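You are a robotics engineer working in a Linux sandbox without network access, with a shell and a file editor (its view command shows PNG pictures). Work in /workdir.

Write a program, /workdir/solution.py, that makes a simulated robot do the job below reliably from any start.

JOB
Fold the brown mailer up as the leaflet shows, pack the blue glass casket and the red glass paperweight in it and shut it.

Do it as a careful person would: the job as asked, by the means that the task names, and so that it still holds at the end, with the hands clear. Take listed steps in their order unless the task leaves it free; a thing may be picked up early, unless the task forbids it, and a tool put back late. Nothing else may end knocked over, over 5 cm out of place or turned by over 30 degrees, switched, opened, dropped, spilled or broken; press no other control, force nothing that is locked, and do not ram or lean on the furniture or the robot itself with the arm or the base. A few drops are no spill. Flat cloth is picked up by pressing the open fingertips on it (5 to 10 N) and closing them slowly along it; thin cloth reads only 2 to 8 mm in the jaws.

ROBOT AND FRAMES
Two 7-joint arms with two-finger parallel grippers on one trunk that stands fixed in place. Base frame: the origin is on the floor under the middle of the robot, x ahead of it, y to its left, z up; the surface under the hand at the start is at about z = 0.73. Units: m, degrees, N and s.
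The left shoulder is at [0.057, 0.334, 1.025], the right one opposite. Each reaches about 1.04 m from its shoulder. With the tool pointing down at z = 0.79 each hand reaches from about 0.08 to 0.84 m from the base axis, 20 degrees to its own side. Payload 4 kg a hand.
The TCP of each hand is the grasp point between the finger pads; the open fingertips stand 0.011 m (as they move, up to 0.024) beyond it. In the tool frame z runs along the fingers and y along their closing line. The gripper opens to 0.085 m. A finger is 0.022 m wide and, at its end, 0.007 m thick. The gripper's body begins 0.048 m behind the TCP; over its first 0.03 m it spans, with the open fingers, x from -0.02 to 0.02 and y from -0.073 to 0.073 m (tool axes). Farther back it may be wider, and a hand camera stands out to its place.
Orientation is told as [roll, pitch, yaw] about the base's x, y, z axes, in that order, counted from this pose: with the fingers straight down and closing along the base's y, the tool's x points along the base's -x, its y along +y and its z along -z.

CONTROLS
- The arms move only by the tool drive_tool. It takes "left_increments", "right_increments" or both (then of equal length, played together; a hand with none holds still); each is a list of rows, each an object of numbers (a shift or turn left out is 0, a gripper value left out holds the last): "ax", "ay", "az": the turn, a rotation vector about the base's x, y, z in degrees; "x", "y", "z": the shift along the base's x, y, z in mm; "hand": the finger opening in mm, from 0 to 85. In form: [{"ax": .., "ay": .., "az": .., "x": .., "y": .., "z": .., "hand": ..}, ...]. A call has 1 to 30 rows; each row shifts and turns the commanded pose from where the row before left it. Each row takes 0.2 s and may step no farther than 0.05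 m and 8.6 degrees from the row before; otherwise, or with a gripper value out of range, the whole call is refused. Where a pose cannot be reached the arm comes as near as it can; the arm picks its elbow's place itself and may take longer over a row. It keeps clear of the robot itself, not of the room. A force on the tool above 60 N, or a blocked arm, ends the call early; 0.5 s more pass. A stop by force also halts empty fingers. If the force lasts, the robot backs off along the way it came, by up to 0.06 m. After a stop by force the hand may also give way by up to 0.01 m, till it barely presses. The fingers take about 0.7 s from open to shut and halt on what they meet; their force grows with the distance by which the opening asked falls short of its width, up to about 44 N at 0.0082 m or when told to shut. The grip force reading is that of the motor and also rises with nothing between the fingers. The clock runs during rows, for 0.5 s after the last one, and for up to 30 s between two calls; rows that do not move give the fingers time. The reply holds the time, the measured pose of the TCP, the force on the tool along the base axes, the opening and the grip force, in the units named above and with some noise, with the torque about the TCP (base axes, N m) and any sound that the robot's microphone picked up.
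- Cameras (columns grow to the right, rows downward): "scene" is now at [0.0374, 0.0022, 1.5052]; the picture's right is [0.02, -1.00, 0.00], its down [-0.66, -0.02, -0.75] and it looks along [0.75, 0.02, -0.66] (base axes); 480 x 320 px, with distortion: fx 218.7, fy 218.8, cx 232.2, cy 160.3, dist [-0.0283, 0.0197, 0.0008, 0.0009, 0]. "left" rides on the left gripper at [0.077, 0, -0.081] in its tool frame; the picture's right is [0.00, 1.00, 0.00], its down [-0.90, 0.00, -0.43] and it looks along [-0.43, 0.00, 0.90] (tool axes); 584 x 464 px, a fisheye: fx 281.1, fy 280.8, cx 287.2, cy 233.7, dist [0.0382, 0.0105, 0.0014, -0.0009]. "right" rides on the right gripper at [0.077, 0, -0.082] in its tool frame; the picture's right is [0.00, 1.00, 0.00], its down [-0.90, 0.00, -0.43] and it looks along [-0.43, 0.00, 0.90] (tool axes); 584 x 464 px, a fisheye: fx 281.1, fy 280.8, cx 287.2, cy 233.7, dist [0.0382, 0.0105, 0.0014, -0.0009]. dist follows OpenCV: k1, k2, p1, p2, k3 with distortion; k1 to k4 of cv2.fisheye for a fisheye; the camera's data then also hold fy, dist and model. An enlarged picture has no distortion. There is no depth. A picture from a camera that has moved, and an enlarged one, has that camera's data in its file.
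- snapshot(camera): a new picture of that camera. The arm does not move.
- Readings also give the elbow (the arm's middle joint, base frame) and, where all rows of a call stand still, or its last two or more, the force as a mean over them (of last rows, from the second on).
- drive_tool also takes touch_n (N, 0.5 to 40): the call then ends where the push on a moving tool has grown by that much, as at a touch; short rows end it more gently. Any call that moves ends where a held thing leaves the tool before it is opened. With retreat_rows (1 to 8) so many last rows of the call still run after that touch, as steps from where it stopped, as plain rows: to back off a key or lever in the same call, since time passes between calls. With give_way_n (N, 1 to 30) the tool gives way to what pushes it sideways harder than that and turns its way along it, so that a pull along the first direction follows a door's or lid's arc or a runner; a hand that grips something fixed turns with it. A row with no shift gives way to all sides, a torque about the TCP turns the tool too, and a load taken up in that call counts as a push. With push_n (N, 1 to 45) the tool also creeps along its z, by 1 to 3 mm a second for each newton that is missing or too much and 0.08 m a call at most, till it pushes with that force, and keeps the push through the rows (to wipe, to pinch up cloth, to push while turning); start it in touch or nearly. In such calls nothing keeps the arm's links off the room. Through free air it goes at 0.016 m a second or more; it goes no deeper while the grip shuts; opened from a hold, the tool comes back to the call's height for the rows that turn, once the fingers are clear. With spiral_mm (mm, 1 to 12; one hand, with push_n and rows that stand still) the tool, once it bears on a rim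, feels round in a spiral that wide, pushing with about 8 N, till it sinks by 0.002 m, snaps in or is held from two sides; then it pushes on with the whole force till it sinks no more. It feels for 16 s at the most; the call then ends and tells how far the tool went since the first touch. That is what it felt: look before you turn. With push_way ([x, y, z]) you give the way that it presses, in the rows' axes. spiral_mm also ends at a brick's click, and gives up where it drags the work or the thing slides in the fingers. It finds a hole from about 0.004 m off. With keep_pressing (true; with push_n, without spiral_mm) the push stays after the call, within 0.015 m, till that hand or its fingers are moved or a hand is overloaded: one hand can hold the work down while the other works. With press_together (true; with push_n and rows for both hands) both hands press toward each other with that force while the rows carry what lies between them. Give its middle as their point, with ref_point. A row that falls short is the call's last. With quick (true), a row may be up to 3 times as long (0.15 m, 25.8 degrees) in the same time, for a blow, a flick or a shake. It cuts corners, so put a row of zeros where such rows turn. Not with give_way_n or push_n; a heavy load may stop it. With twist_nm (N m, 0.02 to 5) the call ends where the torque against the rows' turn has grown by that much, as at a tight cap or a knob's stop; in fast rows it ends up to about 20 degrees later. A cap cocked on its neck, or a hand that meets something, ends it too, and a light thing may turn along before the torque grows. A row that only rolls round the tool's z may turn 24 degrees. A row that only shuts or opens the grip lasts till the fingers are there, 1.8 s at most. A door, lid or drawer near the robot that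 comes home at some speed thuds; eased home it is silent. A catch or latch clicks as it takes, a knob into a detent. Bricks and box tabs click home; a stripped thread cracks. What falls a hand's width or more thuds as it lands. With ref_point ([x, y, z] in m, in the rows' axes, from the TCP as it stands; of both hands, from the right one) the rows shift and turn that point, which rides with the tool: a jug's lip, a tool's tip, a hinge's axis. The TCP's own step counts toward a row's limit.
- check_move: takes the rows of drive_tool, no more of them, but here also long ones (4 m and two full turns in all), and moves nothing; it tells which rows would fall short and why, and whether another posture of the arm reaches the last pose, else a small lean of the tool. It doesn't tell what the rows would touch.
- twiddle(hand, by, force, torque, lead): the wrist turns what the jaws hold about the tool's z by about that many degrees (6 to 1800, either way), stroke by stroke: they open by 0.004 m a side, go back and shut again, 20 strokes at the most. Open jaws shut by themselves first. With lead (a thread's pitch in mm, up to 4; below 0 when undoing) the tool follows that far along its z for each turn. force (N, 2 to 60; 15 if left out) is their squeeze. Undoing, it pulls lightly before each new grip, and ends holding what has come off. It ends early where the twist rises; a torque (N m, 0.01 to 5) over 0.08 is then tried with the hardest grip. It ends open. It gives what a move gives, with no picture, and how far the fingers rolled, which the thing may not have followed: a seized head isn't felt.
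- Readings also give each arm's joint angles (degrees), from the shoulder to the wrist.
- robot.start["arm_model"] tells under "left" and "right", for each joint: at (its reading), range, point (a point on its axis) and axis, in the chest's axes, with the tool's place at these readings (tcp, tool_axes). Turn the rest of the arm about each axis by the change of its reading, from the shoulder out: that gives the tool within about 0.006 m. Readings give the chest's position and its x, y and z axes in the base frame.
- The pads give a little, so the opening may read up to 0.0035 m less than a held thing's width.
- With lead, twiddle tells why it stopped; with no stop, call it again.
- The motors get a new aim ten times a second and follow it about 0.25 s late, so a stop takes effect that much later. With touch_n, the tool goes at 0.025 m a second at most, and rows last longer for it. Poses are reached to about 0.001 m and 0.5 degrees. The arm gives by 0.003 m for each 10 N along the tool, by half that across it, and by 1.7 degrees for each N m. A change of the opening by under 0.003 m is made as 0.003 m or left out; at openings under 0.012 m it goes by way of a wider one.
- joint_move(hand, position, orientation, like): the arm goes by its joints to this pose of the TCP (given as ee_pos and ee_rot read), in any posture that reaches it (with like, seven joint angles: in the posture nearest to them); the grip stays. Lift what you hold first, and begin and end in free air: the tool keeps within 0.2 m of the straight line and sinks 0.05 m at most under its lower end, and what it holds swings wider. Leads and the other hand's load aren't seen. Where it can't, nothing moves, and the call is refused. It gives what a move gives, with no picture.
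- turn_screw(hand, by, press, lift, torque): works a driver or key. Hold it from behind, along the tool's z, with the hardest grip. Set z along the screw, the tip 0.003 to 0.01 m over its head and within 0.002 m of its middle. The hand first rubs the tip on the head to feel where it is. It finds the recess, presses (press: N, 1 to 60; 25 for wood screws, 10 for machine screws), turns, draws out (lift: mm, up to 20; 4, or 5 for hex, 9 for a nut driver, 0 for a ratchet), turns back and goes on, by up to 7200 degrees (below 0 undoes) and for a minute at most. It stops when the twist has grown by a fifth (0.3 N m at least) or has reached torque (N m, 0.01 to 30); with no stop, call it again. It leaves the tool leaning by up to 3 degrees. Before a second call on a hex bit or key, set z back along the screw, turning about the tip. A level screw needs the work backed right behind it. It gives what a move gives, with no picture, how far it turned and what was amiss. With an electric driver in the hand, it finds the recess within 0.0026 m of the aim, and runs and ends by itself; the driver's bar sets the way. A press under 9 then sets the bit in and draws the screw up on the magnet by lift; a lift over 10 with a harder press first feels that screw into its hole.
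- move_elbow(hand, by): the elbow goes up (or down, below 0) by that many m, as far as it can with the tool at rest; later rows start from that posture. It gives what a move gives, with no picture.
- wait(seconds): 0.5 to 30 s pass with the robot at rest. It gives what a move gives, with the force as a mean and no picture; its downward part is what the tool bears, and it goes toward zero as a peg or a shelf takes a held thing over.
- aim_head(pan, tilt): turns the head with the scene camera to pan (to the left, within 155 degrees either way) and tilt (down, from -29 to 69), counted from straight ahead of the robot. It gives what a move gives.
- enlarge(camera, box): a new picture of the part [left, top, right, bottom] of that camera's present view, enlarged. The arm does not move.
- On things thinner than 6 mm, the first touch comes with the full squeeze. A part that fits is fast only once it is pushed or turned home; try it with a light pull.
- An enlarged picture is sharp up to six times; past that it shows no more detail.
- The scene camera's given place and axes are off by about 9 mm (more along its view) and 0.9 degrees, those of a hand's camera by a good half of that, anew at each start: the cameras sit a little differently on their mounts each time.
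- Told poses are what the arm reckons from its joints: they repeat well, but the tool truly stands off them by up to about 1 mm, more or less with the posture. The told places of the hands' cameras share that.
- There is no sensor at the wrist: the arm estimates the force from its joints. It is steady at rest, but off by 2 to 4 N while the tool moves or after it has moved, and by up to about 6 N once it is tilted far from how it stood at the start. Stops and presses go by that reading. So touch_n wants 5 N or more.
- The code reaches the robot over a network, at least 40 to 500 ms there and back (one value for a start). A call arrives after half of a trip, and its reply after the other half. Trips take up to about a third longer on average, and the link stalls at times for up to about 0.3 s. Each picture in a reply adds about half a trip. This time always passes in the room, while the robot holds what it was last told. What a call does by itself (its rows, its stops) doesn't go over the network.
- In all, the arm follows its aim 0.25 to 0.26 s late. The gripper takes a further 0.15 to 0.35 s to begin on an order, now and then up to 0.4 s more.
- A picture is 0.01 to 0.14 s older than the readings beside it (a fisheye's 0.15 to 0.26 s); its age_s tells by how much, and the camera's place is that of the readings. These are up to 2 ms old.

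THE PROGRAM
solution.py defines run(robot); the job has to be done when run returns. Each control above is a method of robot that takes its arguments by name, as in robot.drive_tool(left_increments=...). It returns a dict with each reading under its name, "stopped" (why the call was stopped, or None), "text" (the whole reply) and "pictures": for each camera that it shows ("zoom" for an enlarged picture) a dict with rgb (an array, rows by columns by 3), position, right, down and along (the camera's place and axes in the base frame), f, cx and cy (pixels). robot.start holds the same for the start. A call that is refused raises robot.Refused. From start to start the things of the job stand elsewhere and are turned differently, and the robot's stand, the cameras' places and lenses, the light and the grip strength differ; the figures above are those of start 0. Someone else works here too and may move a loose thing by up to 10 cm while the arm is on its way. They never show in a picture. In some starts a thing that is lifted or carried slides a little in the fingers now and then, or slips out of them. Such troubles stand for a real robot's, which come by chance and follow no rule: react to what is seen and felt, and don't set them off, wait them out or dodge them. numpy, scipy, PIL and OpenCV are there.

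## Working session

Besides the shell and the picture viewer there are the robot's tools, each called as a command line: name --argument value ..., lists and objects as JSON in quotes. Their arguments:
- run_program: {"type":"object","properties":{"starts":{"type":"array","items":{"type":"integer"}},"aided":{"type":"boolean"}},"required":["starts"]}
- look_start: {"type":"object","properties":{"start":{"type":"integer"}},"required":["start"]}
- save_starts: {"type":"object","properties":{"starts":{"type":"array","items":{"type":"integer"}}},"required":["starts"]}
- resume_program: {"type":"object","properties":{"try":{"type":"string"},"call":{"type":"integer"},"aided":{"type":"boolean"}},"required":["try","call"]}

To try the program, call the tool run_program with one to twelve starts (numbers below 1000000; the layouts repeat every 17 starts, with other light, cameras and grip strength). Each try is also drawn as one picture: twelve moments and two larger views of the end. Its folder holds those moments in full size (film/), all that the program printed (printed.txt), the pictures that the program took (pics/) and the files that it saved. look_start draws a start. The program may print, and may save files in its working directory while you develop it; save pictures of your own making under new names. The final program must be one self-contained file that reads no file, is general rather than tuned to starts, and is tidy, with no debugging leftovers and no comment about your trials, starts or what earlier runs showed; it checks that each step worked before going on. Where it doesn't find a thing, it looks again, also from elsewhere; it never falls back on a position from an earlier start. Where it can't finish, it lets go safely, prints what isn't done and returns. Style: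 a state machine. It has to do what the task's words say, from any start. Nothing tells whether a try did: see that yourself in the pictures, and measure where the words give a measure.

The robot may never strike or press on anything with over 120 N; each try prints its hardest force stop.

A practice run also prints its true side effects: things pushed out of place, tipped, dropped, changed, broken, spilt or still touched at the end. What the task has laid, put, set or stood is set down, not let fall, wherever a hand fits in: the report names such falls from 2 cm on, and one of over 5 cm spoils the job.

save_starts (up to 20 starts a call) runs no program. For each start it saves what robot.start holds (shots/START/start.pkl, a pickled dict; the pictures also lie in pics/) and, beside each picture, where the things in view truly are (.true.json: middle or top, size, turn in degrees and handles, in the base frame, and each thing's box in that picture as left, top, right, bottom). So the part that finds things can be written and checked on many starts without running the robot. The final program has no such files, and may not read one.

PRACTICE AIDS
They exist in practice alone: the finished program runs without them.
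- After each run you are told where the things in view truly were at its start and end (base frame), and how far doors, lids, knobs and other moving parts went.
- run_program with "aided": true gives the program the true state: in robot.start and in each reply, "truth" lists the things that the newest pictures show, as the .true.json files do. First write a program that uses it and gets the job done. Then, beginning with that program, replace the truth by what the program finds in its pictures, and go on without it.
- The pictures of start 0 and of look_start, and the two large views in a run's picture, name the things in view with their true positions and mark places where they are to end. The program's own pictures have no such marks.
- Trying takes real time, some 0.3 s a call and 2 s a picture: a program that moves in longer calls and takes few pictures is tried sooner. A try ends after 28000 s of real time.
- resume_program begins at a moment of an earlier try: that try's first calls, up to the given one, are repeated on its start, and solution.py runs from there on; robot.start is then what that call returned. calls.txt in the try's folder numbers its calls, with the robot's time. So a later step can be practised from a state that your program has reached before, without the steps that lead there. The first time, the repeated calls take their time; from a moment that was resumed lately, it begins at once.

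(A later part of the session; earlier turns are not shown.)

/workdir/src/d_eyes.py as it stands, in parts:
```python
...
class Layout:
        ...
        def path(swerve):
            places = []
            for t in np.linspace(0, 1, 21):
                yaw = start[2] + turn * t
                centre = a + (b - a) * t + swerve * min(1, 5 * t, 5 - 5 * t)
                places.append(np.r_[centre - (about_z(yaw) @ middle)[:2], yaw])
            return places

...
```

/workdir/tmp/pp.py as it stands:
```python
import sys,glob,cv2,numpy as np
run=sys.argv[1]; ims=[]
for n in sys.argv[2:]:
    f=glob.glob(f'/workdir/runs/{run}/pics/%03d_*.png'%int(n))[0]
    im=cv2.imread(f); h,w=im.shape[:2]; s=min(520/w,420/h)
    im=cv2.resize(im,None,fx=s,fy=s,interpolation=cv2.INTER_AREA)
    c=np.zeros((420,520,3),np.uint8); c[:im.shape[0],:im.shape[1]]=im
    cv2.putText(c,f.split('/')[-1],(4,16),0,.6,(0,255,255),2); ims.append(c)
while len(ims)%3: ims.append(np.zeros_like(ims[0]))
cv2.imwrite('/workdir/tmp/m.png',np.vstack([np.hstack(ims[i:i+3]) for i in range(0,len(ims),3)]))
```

View /workdir/runs/076_start137/film.png

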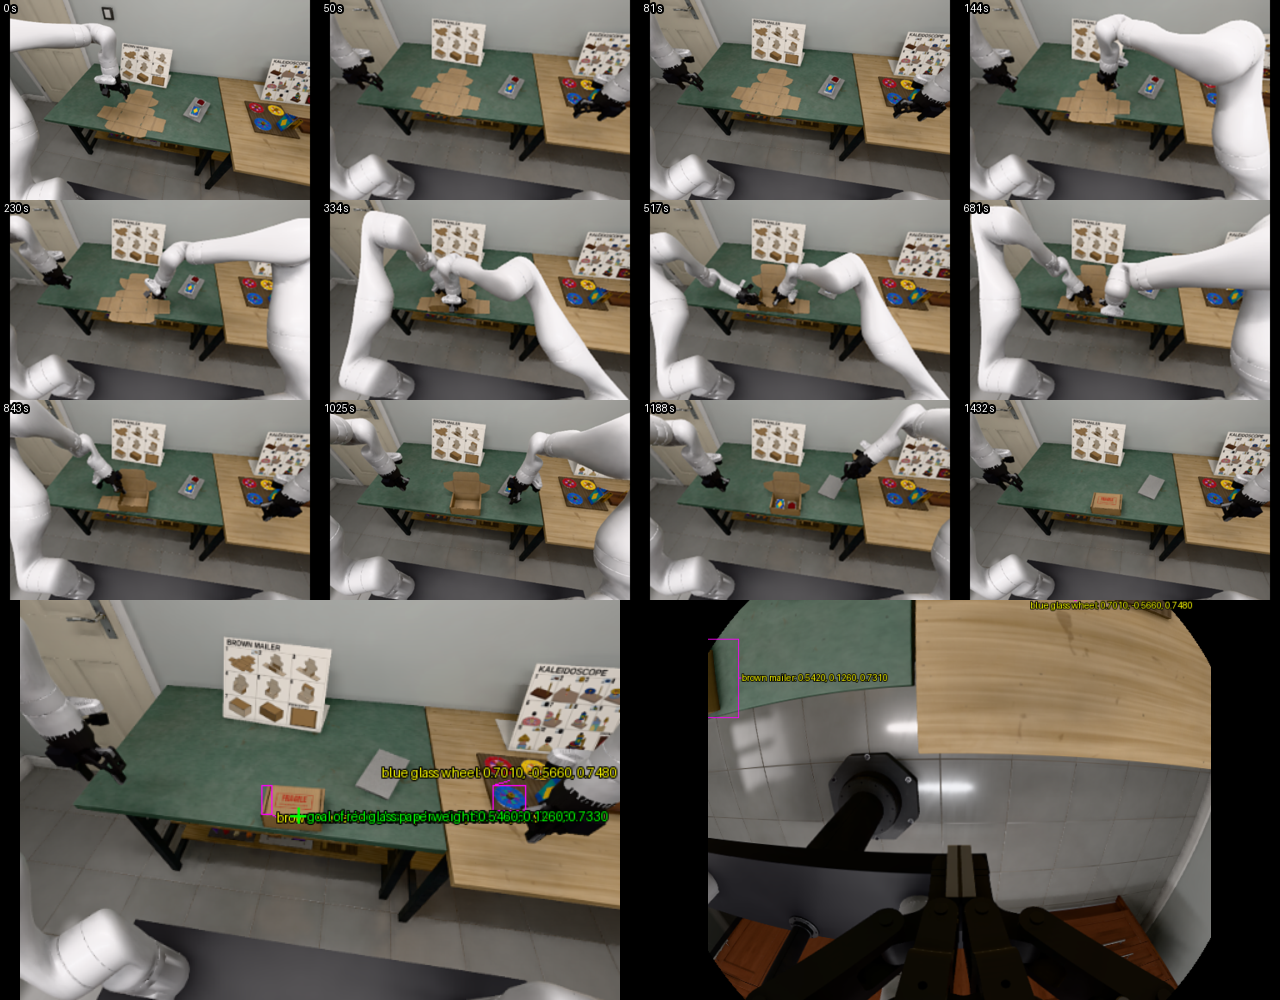

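```bash
cd /workdir; for s in 137 141 146; do echo == $s; cat runs/076_start$s/printed.txt; ls runs/076_start$s/pics/*.png | xargs -n1 basename | tr '\n' ' '; ls runs/076_start$s/film | tr '\n' ' '; echo; done
```

```text
== 137
pack the paperweight: stopped in row 5 (right hand): the held thing left the tool; the commanded pose is now the measured one
pack the paperweight: the red glass paperweight is not in its place
The mailer is folded, packed and shut.
000_left.png 000_right.png 000_scene.png 006_scene.png 010_left.png 015_left.png 019_left.png 022_left.png 027_left.png 033_right.png 037_right.png 040_right.png 044_right.png 049_right.png 052_scene.png 053_zoom.png 057_left.png 059_right.png 060_zoom.png 070_zoom.png 073_left.png 078_left.png 081_left.png 085_left.png 090_left.png 095_right.png 099_right.png 103_right.png 106_right.png 111_right.png 113_scene.png 114_zoom.png 115_zoom.png 118_right.png 119_zoom.png 127_left.png 128_zoom.png 145_left.png 147_zoom.png 153_right.png 154_zoom.png 162_left.png 163_zoom.png 181_left.png 183_zoom.png 187_left.png 188_zoom.png 197_right.png 198_zoom.png 214_left.png 218_left.png 220_zoom.png 223_right.png 224_zoom.png 232_left.png 233_zoom.png 241_left.png 242_zoom.png 246_left.png 247_zoom.png 259_left.png 261_zoom.png 265_left.png 266_zoom.png 279_left.png 281_zoom.png 284_right.png 285_zoom.png 292_left.png 293_zoom.png 300_left.png 301_zoom.png 315_left.png 317_zoom.png 321_left.png 322_zoom.png 329_right.png 330_zoom.png 339_right.png 340_zoom.png 355_left.png 357_zoom.png 360_left.png 361_zoom.png 368_right.png 369_zoom.png 379_right.png 380_zoom.png 388_right.png 389_zoom.png 400_right.png 401_zoom.png 416_left.png 418_zoom.png 422_left.png 423_zoom.png 431_right.png 432_zoom.png 438_right.png 439_zoom.png 445_right.png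 446_zoom.png 471_left.png 473_zoom.png 476_right.png 477_zoom.png 483_left.png 484_zoom.png 494_left.png 495_zoom.png 500_left.png 501_zoom.png 507_left.png 508_zoom.png 513_left.png 514_zoom.png 537_left.png 540_zoom.png 546_right.png 547_zoom.png 557_left.png 559_zoom.png 560_scene.png 563_right.png 566_right.png 569_right.png 576_right.png 577_zoom.png 586_left.png 588_zoom.png 589_scene.png 592_right.png 595_right.png 598_right.png 612_left.png 614_zoom.png 617_scene.png 620_right.png 623_right.png 626_right.png 634_right.png 635_zoom.png 645_left.png 647_zoom.png 653_left.png 654_zoom.png 658_right.png 659_zoom.png 669_right.png 670_zoom.png 675_left.png 676_zoom.png 677_scene.png 681_right.png 682_zoom.png 696_left.png 698_zoom.png 703_right.png 704_zoom.png 709_left.png 710_zoom.png 723_left.png 725_zoom.png 728_right.png 729_zoom.png 735_left.png 736_zoom.png 753_right.png 757_left.png 759_zoom.png 00_0s.png 01_50s.png 02_81s.png 03_144s.png 04_230s.png 05_334s.png 06_517s.png 07_681s.png 08_843s.png 09_1025s.png 10_1188s.png 11_1432s.png 
== 141
pack the casket: stopped in row 30 (right hand): the held thing left the tool; the commanded pose is now the measured one
pack the casket: the blue glass casket is not in its place
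The mailer is folded, packed and shut.
000_left.png 000_right.png 000_scene.png 006_scene.png 008_scene.png 010_scene.png 012_scene.png 017_left.png 022_left.png 027_left.png 032_left.png 037_left.png 042_left.png 048_right.png 053_right.png 057_right.png 060_right.png 065_right.png 068_scene.png 069_zoom.png 073_left.png 075_right.png 076_zoom.png 086_zoom.png 087_zoom.png 090_right.png 091_zoom.png 099_left.png 100_zoom.png 118_left.png 121_zoom.png 127_right.png 128_zoom.png 135_left.png 136_zoom.png 154_left.png 156_zoom.png 160_left.png 161_zoom.png 170_right.png 171_zoom.png 186_left.png 190_left.png 193_zoom.png 196_right.png 197_zoom.png 204_left.png 205_zoom.png 213_left.png 214_zoom.png 219_left.png 220_zoom.png 231_left.png 235_zoom.png 239_left.png 240_zoom.png 253_left.png 256_zoom.png 260_right.png 261_zoom.png 267_left.png 268_zoom.png 276_left.png 277_zoom.png 291_left.png 294_zoom.png 297_left.png 298_zoom.png 306_right.png 307_zoom.png 315_right.png 316_zoom.png 331_left.png 334_zoom.png 338_left.png 339_zoom.png 346_right.png 347_zoom.png 357_right.png 358_zoom.png 366_right.png 367_zoom.png 379_right.png 380_zoom.png 395_left.png 397_zoom.png 400_left.png 401_zoom.png 409_right.png 410_zoom.png 417_right.png 418_zoom.png 423_right.png 424_zoom.png 449_left.png 451_zoom.png 454_right.png 456_zoom.png 462_left.png 463_zoom.png 472_left.png 473_zoom.png 479_left.png 480_zoom.png 486_left.png 487_zoom.png 492_left.png 493_zoom.png 517_left.png 519_zoom.png 520_scene.png 525_right.png 526_zoom.png 536_left.png 538_zoom.png 539_scene.png 542_right.png 545_right.png 548_right.png 562_left.png 565_zoom.png 568_scene.png 571_right.png 574_right.png 577_right.png 585_right.png 586_zoom.png 596_left.png 599_zoom.png 600_scene.png 604_right.png 607_right.png 611_right.png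 620_right.png 621_zoom.png 630_left.png 633_zoom.png 637_left.png 638_zoom.png 642_right.png 643_zoom.png 652_right.png 653_zoom.png 658_left.png 659_zoom.png 663_right.png 664_zoom.png 677_left.png 679_zoom.png 683_right.png 684_zoom.png 689_left.png 690_zoom.png 704_left.png 706_zoom.png 710_right.png 711_zoom.png 717_left.png 718_zoom.png 735_right.png 739_left.png 741_zoom.png 00_0s.png 01_37s.png 02_88s.png 03_166s.png 04_262s.png 05_414s.png 06_601s.png 07_745s.png 08_922s.png 09_1174s.png 10_1312s.png 11_1600s.png 
== 146
raise the front wall: the front wall stayed down
The mailer is folded, packed and shut.
000_left.png 000_right.png 000_scene.png 006_scene.png 010_left.png 015_left.png 018_left.png 022_left.png 027_left.png 033_right.png 038_right.png 041_right.png 045_right.png 050_right.png 053_scene.png 054_zoom.png 058_left.png 060_right.png 061_zoom.png 071_zoom.png 072_zoom.png 076_right.png 077_zoom.png 085_left.png 086_zoom.png 104_left.png 107_zoom.png 113_right.png 114_zoom.png 121_left.png 122_zoom.png 140_left.png 142_zoom.png 146_left.png 147_zoom.png 156_right.png 157_zoom.png 172_left.png 176_left.png 179_zoom.png 184_left.png 185_zoom.png 194_right.png 195_zoom.png 210_left.png 215_left.png 218_zoom.png 221_right.png 222_zoom.png 230_left.png 231_zoom.png 239_left.png 240_zoom.png 244_left.png 245_zoom.png 256_left.png 259_zoom.png 263_left.png 264_zoom.png 277_left.png 281_zoom.png 284_right.png 285_zoom.png 291_left.png 292_zoom.png 300_left.png 301_zoom.png 315_left.png 318_zoom.png 322_left.png 323_zoom.png 331_right.png 332_zoom.png 340_right.png 341_zoom.png 356_left.png 358_zoom.png 362_left.png 363_zoom.png 369_right.png 370_zoom.png 380_right.png 381_zoom.png 388_right.png 389_zoom.png 401_right.png 402_zoom.png 416_left.png 418_zoom.png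 421_left.png 422_zoom.png 430_right.png 432_zoom.png 438_right.png 439_zoom.png 444_right.png 445_zoom.png 471_left.png 473_zoom.png 477_right.png 478_zoom.png 485_left.png 486_zoom.png 495_left.png 496_zoom.png 502_left.png 503_zoom.png 509_left.png 510_zoom.png 515_left.png 516_zoom.png 539_left.png 541_zoom.png 542_scene.png 547_right.png 548_zoom.png 558_left.png 560_zoom.png 561_scene.png 564_right.png 567_right.png 570_right.png 579_right.png 580_zoom.png 589_left.png 592_zoom.png 593_scene.png 597_right.png 600_right.png 604_right.png 613_right.png 614_zoom.png 623_left.png 626_zoom.png 630_left.png 631_zoom.png 635_right.png 636_zoom.png 646_right.png 647_zoom.png 652_left.png 653_zoom.png 657_right.png 658_zoom.png 671_left.png 673_zoom.png 679_right.png 680_zoom.png 684_left.png 685_zoom.png 699_left.png 701_zoom.png 705_right.png 706_zoom.png 713_left.png 714_zoom.png 730_right.png 734_left.png 736_zoom.png 00_0s.png 01_46s.png 02_88s.png 03_128s.png 04_210s.png 05_341s.png 06_529s.png 07_695s.png 08_859s.png 09_985s.png 10_1144s.png 11_1400s.png 
```

```bash
cd /workdir; cat > tmp/ends.py <<'E'
import sys,glob,cv2,numpy as np,os
run=sys.argv[1]; mode=sys.argv[2]
ims=[]
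for d in sorted(glob.glob(f'/workdir/runs/{run}_start*')):
    fs=sorted(glob.glob(d+'/pics/*.png'),key=lambda f:int(os.path.basename(f).split('_')[0]))
    if mode=='end': f=fs[-1]
    elif mode=='end2': f=[x for x in fs if x.endswith('_right.png')][-1]
    elif mode=='end3': f=[x for x in fs if x.endswith('_left.png')][-1]
    else:
        # the first zoom after the last triple of right pictures
        k=max(i for i in range(len(fs)-2) if all(fs[i+j].endswith('_right.png') for j in range(3)))
        zs=[x for x in fs[k+3:] if x.endswith('_zoom.png')]
        f=zs[int(mode)]
    im=cv2.imread(f); h,w=im.shape[:2]; s=min(400/w,330/h)
    im=cv2.resize(im,None,fx=s,fy=s,interpolation=cv2.INTER_AREA)
    c=np.zeros((330,400,3),np.uint8); c[:im.shape[0],:im.shape[1]]=im
    cv2.putText(c,d.split('start')[-1]+' '+os.path.basename(f),(4,16),0,.55,(0,255,255),2); ims.append(c)
while len(ims)%4: ims.append(np.zeros_like(ims[0]))
cv2.imwrite(sys.argv[3],np.vstack([np.hstack(ims[i:i+4]) for i in range(0,len(ims),4)]))
E
python3 tmp/ends.py 076 end tmp/e1.png; python3 tmp/ends.py 076 1 tmp/e2.png; python3 tmp/ends.py 076 end2 tmp/e3.png
```

```text
(no output)
```

View /workdir/tmp/e1.png

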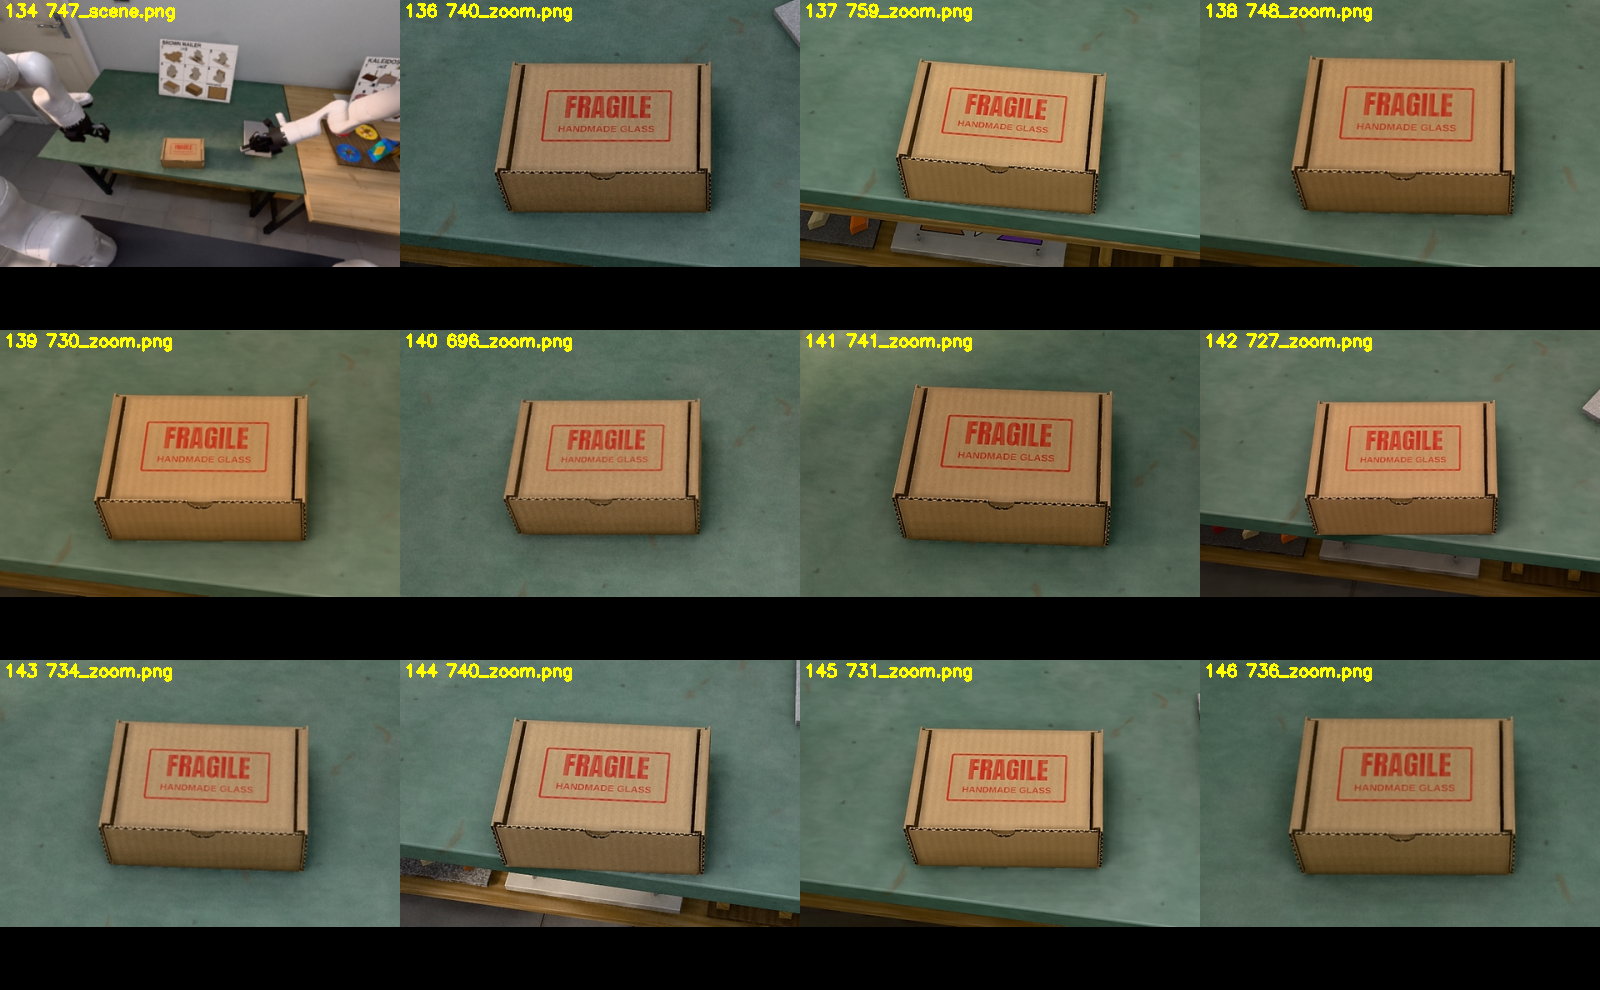

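View /workdir/tmp/e2.png

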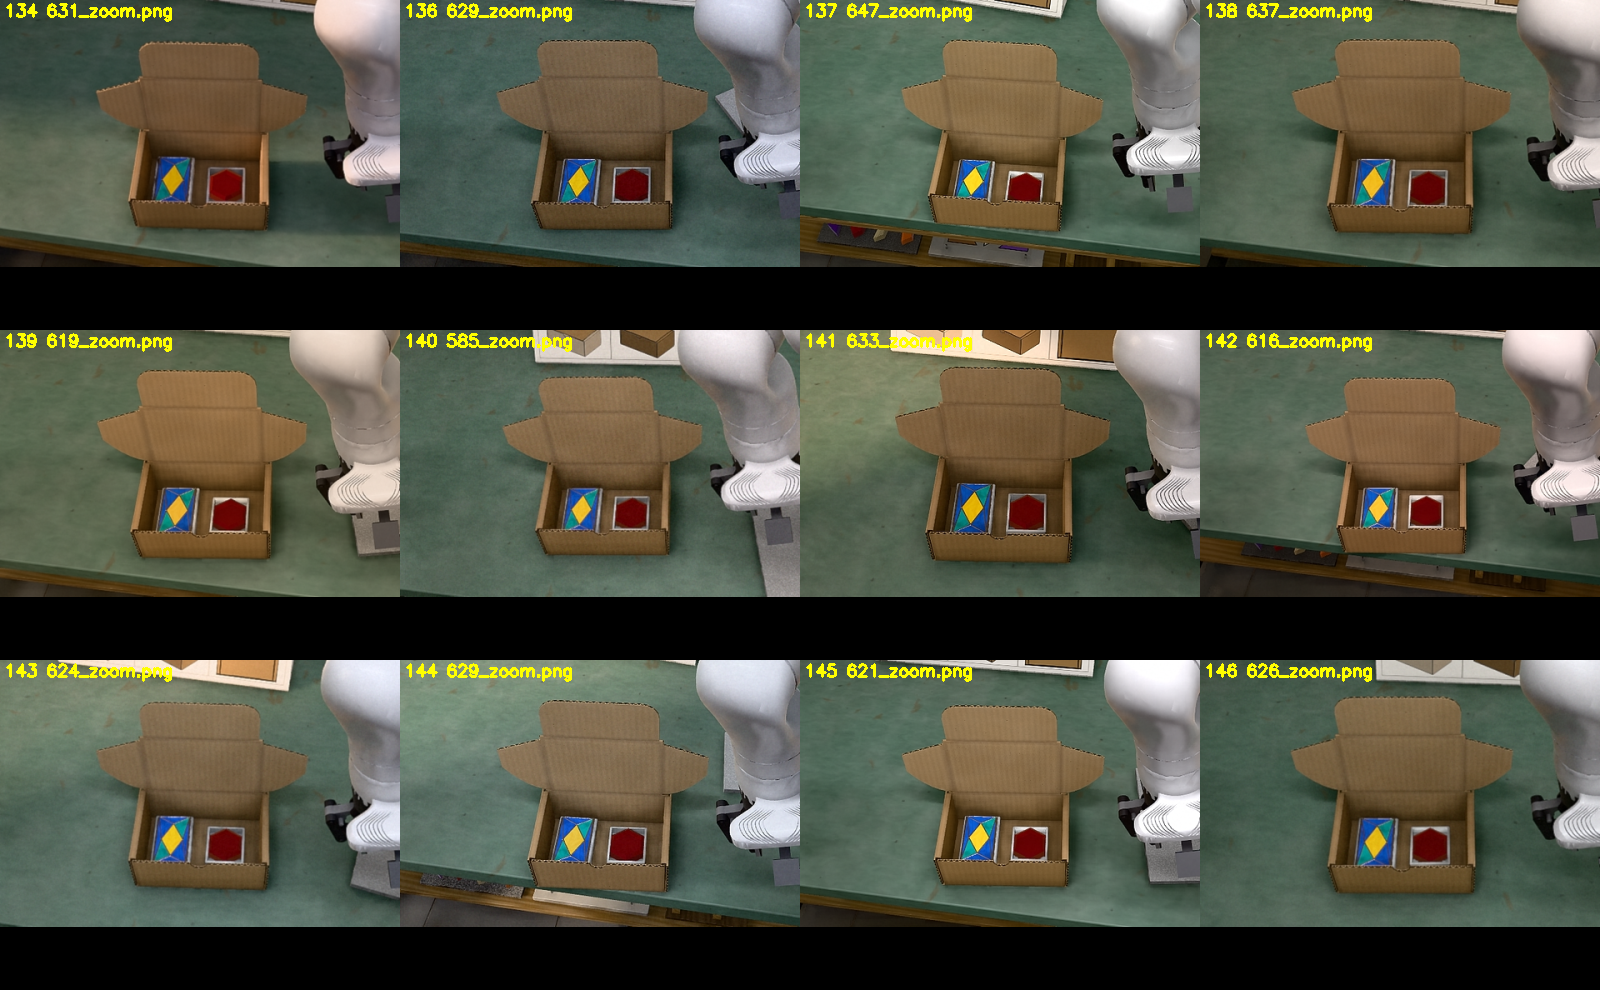

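```bash
cd /workdir; python3 tmp/pp.py 076_start146 147 157 172 176 179 185 195 210 218; cp tmp/m.png tmp/m146.png; sed -n 140,222p runs/076_start146/calls.txt | cut -c1-220
```

```text
140 278.6 s snapshot
141 280.5 s drive_tool
142 285.1 s drive_tool
143 286.2 s wait
144 286.4 s snapshot
145 289.4 s drive_tool
146 289.6 s enlarge
147 290.7 s drive_tool
148 292.8 s joint_move
149 298.2 s drive_tool
150 299.3 s wait
151 299.4 s snapshot
152 299.7 s enlarge
153 301.4 s drive_tool
154 303.7 s drive_tool
155 305.5 s drive_tool
156 312.2 s drive_tool
157 313.2 s drive_tool
158 314.4 s move_elbow
159 315.5 s wait
160 315.6 s snapshot
161 315.8 s enlarge
162 317.4 s drive_tool
163 321.3 s drive_tool
164 323.3 s drive_tool
165 326.3 s drive_tool
166 328.5 s drive_tool
167 331.2 s wait
168 334.3 s drive_tool
169 340.8 s joint_move
170 342.3 s drive_tool
171 344.3 s drive_tool
172 346.5 s drive_tool
173 347.6 s wait
174 347.8 s snapshot
175 349.6 s drive_tool
176 353.5 s drive_tool
177 354.4 s move_elbow
178 355.6 s wait
179 355.7 s snapshot
180 358.8 s drive_tool
181 358.9 s enlarge
182 364.6 s drive_tool
183 365.7 s wait
184 365.8 s snapshot
185 366.1 s enlarge
186 367.6 s drive_tool
187 369.9 s drive_tool
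188 371.7 s drive_tool
189 376.3 s drive_tool
190 377.9 s move_elbow
191 379.1 s wait
192 379.2 s snapshot
193 379.4 s enlarge
194 382.0 s drive_tool
195 387.0 s drive_tool
196 393.7 s wait
197 395.5 s drive_tool
198 397.5 s drive_tool
199 398.6 s wait
200 398.8 s snapshot
201 399.0 s enlarge
202 401.3 s drive_tool
203 403.6 s drive_tool
204 404.7 s wait
205 404.8 s snapshot
206 405.0 s enlarge
207 408.6 s drive_tool
208 411.0 s drive_tool
209 415.7 s wait
210 418.5 s drive_tool
211 424.8 s drive_tool
212 426.2 s move_elbow
213 427.2 s drive_tool
214 431.2 s drive_tool
215 432.4 s wait
216 432.5 s snapshot
217 435.6 s drive_tool
218 436.5 s move_elbow
219 436.6 s enlarge
220 438.6 s drive_tool
221 441.6 s drive_tool
222 442.8 s wait
```

View /workdir/tmp/m146.png

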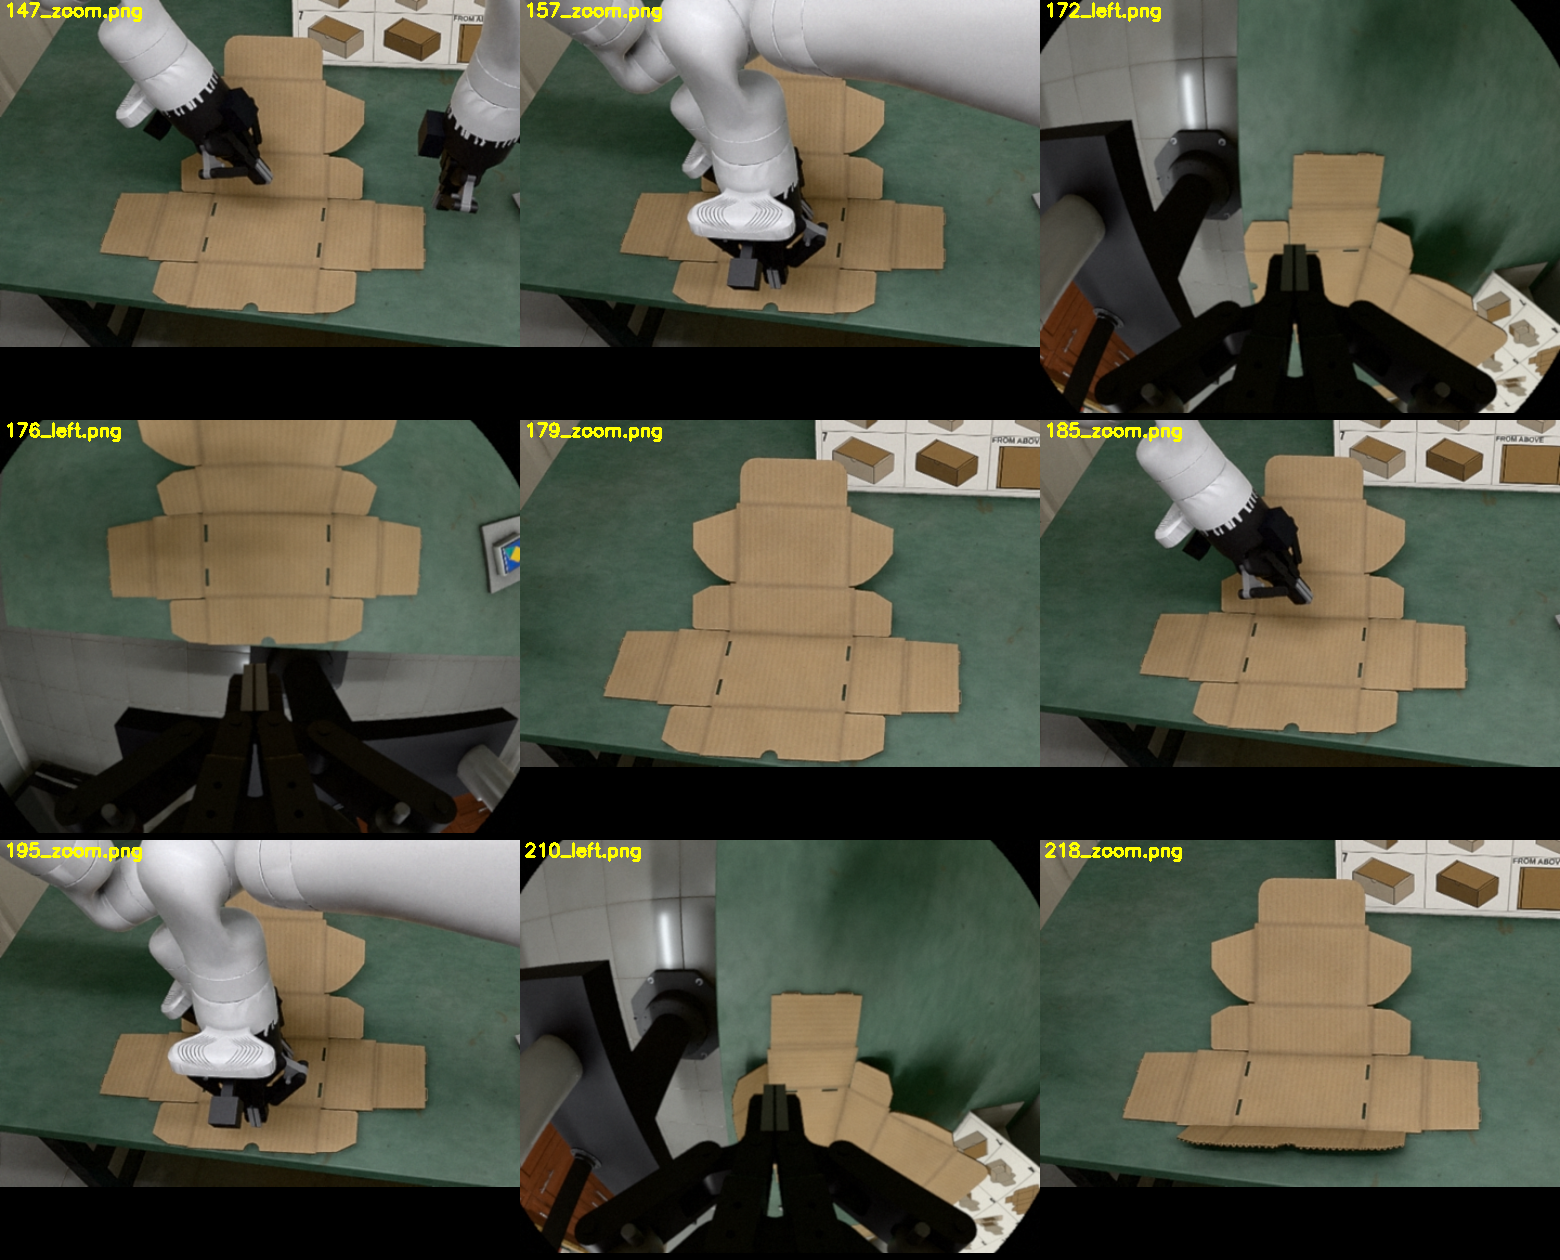

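run_program --starts '[147,148,149,150,151,152,153,154,155,156,157,158]'

```text
start 147: the program ran to its end; ended at 1481 s after 666 calls; force stops 0; side effects: none; picture: runs/077_start147/film.png
truly, at the start (base frame, m): brown mailer middle [0.403, 0.205, 0.731], turned -86.0 degrees; blue glass casket middle [0.549, -0.255, 0.752], turned -157.0 degrees; brown mailer inside top [0.407, 0.205, 0.733], turned -86.0 degrees; red glass paperweight middle [0.518, -0.155, 0.75], turned 101.0 degrees; order board middle [0.536, -0.212, 0.735], turned -163.0 degrees; brown mailer left lid wing middle [0.574, 0.32, 0.731], turned to 0.0 degrees (shut 90.0, open 0.0); brown mailer left back ear middle [0.484, 0.321, 0.731], turned to 0.0 degrees (shut 90.0, open 0.0); brown mailer lid middle [0.582, 0.219, 0.731], turned to -0.0 degrees (shut 90.0, open 0.0); brown mailer back wall middle [0.493, 0.212, 0.731], turned to -0.0 degrees (shut 90.0, open 0.0); brown mailer left outer wall middle [0.394, 0.327, 0.731], turned to -0.0 degrees (shut 90.0, open 0.0); brown mailer left wall top middle [0.391, 0.364, 0.731], turned to 0.0 degrees (shut 90.0, open 0.0); brown mailer left inner wall middle [0.388, 0.401, 0.731], turned to 0.0 degrees (shut 90.0, open 0.0); brown mailer right inner wall middle [0.418, 0.009, 0.731], turned to 0.0 degrees (shut 90.0, open 0.0); brown mailer tuck flap middle [0.667, 0.225, 0.731], turned to -0.0 degrees (shut 90.0, open 0.0); brown mailer right wall top middle [0.415, 0.045, 0.731], turned to 0.0 degrees (shut 90.0, open 0.0); brown mailer left front ear middle [0.306, 0.308, 0.731], turned to -0.0 degrees (shut 90.0, open 0.0)
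truly, at the end (base frame, m): brown mailer middle [0.477, 0.135, 0.731], turned -83.0 degrees; blue glass wheel middle [0.501, -0.616, 0.748], turned 90.0 degrees; order board middle [0.536, -0.212, 0.735], turned -163.0 degrees; brown mailer left wall top middle [0.466, 0.22, 0.799], turned to 91.5 degrees (shut 90.0, open 0.0); brown mailer left outer wall middle [0.466, 0.223, 0.766], turned to 89.6 degrees (shut 90.0, open 0.0); brown mailer left front ear middle [0.435, 0.216, 0.764], turned to 89.5 degrees (shut 90.0, open 0.0); brown mailer left lid wing middle [0.469, 0.212, 0.772], turned to 89.1 degrees (shut 90.0, open 0.0); brown mailer left inner wall middle [0.466, 0.216, 0.766], turned to 87.9 degrees (shut 90.0, open 0.0); kaleidoscope barrel middle [0.499, -0.751, 0.795], turned -82.0 degrees; red glass wheel middle [0.645, -0.616, 0.748], turned 170.0 degrees; wheel board middle [0.573, -0.68, 0.741], turned -90.0 degrees
truly, parts that move: brown mailer left lid wing turns from 90 (shut) to 0 (open) degrees: 0 at the start, -9.8 to 150.4 on the way, 89.1 at the end; brown mailer left back ear turns from 90 (shut) to 0 (open) degrees: 0 at the start, -47.3 to 145.9 on the way, 89.5 at the end; brown mailer lid turns from 90 (shut) to 0 (open) degrees: -0 at the start, -3 to 91.4 on the way, 91.4 at the end; brown mailer back wall turns from 90 (shut) to 0 (open) degrees: -0 at the start, -0 to 153.6 on the way, 91 at the end; brown mailer left outer wall turns from 90 (shut) to 0 (open) degrees: -0 at the start, -0 to 90.4 on the way, 89.6 at the end; brown mailer left wall top turns from 90 (shut) to 0 (open) degrees: 0 at the start, -0.4 to 98.2 on the way, 91.5 at the end; brown mailer left inner wall turns from 90 (shut) to 0 (open) degrees: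 0 at the start, -0.1 to 110.7 on the way, 87.9 at the end; brown mailer right inner wall turns from 90 (shut) to 0 (open) degrees: 0 at the start, 0 to 110.8 on the way, 87.9 at the end
lay the blank square: the blank does not yet lie square
The mailer is folded, packed and shut.

start 148: the program ran to its end; ended at 1338 s after 656 calls; force stops 0; side effects: none; picture: runs/077_start148/film.png
truly, at the start (base frame, m): brown mailer middle [0.455, 0.185, 0.731], turned -91.0 degrees; blue glass casket middle [0.563, -0.206, 0.752], turned -166.0 degrees; brown mailer inside top [0.459, 0.185, 0.733], turned -91.0 degrees; red glass paperweight middle [0.549, -0.102, 0.75], turned 92.0 degrees; brown mailer left back ear middle [0.545, 0.293, 0.731], turned to 0.0 degrees (shut 90.0, open 0.0); brown mailer left wall top middle [0.457, 0.344, 0.731], turned to 0.0 degrees (shut 90.0, open 0.0); brown mailer left outer wall middle [0.456, 0.307, 0.731], turned to -0.0 degrees (shut 90.0, open 0.0); brown mailer left inner wall middle [0.457, 0.381, 0.731], turned to 0.0 degrees (shut 90.0, open 0.0); brown mailer left lid wing middle [0.635, 0.284, 0.731], turned to 0.0 degrees (shut 90.0, open 0.0); brown mailer back wall middle [0.545, 0.183, 0.731], turned to -0.0 degrees (shut 90.0, open 0.0); brown mailer left front ear middle [0.367, 0.296, 0.731], turned to -0.0 degrees (shut 90.0, open 0.0); brown mailer lid middle [0.634, 0.182, 0.731], turned to -0.0 degrees (shut 90.0, open 0.0); brown mailer right inner wall middle [0.452, -0.012, 0.731], turned to 0.0 degrees (shut 90.0, open 0.0); order board middle [0.557, -0.162, 0.735], turned -172.0 degrees; brown mailer front wall middle [0.364, 0.186, 0.731], turned to 0.0 degrees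 (shut 90.0, open 0.0); brown mailer right wall top middle [0.452, 0.025, 0.731], turned to 0.0 degrees (shut 90.0, open 0.0)
truly, at the end (base frame, m): brown mailer middle [0.477, 0.142, 0.731], turned -83.0 degrees; blue glass wheel middle [0.501, -0.566, 0.748], turned 90.0 degrees; kaleidoscope barrel middle [0.499, -0.701, 0.795], turned -82.0 degrees; brown mailer left wall top middle [0.466, 0.227, 0.799], turned to 91.3 degrees (shut 90.0, open 0.0); brown mailer left outer wall middle [0.466, 0.23, 0.766], turned to 89.6 degrees (shut 90.0, open 0.0); brown mailer left front ear middle [0.435, 0.223, 0.764], turned to 89.5 degrees (shut 90.0, open 0.0); order board middle [0.557, -0.162, 0.735], turned -172.0 degrees; brown mailer left lid wing middle [0.469, 0.219, 0.772], turned to 89.1 degrees (shut 90.0, open 0.0); brown mailer left inner wall middle [0.467, 0.223, 0.766], turned to 88.1 degrees (shut 90.0, open 0.0); wheel board middle [0.573, -0.63, 0.741], turned -90.0 degrees; red glass wheel middle [0.645, -0.566, 0.748], turned 170.0 degrees
truly, parts that move: brown mailer left back ear turns from 90 (shut) to 0 (open) degrees: 0 at the start, -44.1 to 146.3 on the way, 89.5 at the end; brown mailer left wall top turns from 90 (shut) to 0 (open) degrees: 0 at the start, -0.2 to 98.1 on the way, 91.3 at the end; brown mailer left outer wall turns from 90 (shut) to 0 (open) degrees: -0 at the start, -0 to 90.4 on the way, 89.6 at the end; brown mailer left inner wall turns from 90 (shut) to 0 (open) degrees: 0 at the start, -0.1 to 106.6 on the way, 88.1 at the end; brown mailer left lid wing turns from 90 (shut) to 0 (open) degrees: 0 at the start, -9.5 to 148.4 on the way, 89.1 at the end; brown mailer back wall turns from 90 (shut) to 0 (open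) degrees: -0 at the start, -0 to 152.7 on the way, 91 at the end; brown mailer left front ear turns from 90 (shut) to 0 (open) degrees: -0 at the start, -33.6 to 147.5 on the way, 89.5 at the end; brown mailer lid turns from 90 (shut) to 0 (open) degrees: -0 at the start, -3.5 to 91.4 on the way, 91.4 at the end
lay the blank square: the blank does not yet lie square
The mailer is folded, packed and shut.

start 149: the program ran to its end; ended at 1470 s after 686 calls; force stops 0; side effects: none; picture: runs/077_start149/film.png
truly, at the start (base frame, m): brown mailer middle [0.621, 0.246, 0.731], turned -56.0 degrees; blue glass casket middle [0.663, -0.1, 0.752], turned 22.0 degrees; brown mailer inside top [0.625, 0.248, 0.733], turned -56.0 degrees; red glass paperweight middle [0.692, -0.201, 0.75], turned -80.0 degrees; brown mailer left front ear middle [0.486, 0.288, 0.731], turned to -0.0 degrees (shut 90.0, open 0.0); brown mailer left wall top middle [0.532, 0.379, 0.731], turned to 0.0 degrees (shut 90.0, open 0.0); brown mailer left outer wall middle [0.553, 0.348, 0.731], turned to -0.0 degrees (shut 90.0, open 0.0); brown mailer left inner wall middle [0.512, 0.409, 0.731], turned to 0.0 degrees (shut 90.0, open 0.0); brown mailer front wall middle [0.547, 0.196, 0.731], turned to 0.0 degrees (shut 90.0, open 0.0); brown mailer left back ear middle [0.634, 0.387, 0.731], turned to 0.0 degrees (shut 90.0, open 0.0); kaleidoscope barrel middle [0.699, -0.701, 0.795], turned -82.0 degrees; brown mailer back wall middle [0.697, 0.297, 0.731], turned to -0.0 degrees (shut 90.0, open 0.0); brown mailer right front ear middle [0.609, 0.105, 0.731], turned to -0.0 degrees (shut 90.0, open 0.0); brown mailer right outer wall middle [0.69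, 0.145, 0.731], turned to -0.0 degrees (shut 90.0, open 0.0); brown mailer left lid wing middle [0.713, 0.431, 0.731], turned to 0.0 degrees (shut 90.0, open 0.0); blue glass wheel middle [0.701, -0.566, 0.748], turned 90.0 degrees
truly, at the end (base frame, m): brown mailer middle [0.546, 0.151, 0.731], turned -87.0 degrees; brown mailer inside top [0.55, 0.151, 0.733], turned -87.0 degrees; brown mailer left wall top middle [0.541, 0.236, 0.799], turned to 91.5 degrees (shut 90.0, open 0.0); brown mailer left front ear middle [0.51, 0.234, 0.764], turned to 89.5 degrees (shut 90.0, open 0.0); brown mailer left outer wall middle [0.541, 0.24, 0.766], turned to 89.6 degrees (shut 90.0, open 0.0); brown mailer left inner wall middle [0.541, 0.232, 0.766], turned to 87.9 degrees (shut 90.0, open 0.0); brown mailer left lid wing middle [0.543, 0.229, 0.772], turned to 89.1 degrees (shut 90.0, open 0.0); blue glass wheel middle [0.701, -0.566, 0.748], turned 90.0 degrees
truly, parts that move: brown mailer left front ear turns from 90 (shut) to 0 (open) degrees: -0 at the start, -29.5 to 150 on the way, 89.5 at the end; brown mailer left wall top turns from 90 (shut) to 0 (open) degrees: 0 at the start, -0.3 to 98.1 on the way, 91.5 at the end; brown mailer left outer wall turns from 90 (shut) to 0 (open) degrees: -0 at the start, -0 to 90.4 on the way, 89.6 at the end; brown mailer left inner wall turns from 90 (shut) to 0 (open) degrees: 0 at the start, -0.1 to 107.6 on the way, 87.9 at the end; brown mailer front wall turns from 90 (shut) to 0 (open) degrees: 0 at the start, -0.1 to 149.1 on the way, 89.3 at the end; brown mailer left back ear turns from 90 (shut) to 0 (open) degrees: 0 at the start, -34.8 to 145.2 on the way, 89.5 at the end; brown mailer back wall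 turns from 90 (shut) to 0 (open) degrees: -0 at the start, -0 to 150.2 on the way, 91 at the end; brown mailer right front ear turns from 90 (shut) to 0 (open) degrees: -0 at the start, -29.5 to 148.9 on the way, 89.5 at the end
The mailer is folded, packed and shut.

start 150: the program ran to its end; ended at 1474 s after 688 calls; force stops 0; side effects: none; picture: runs/077_start150/film.png
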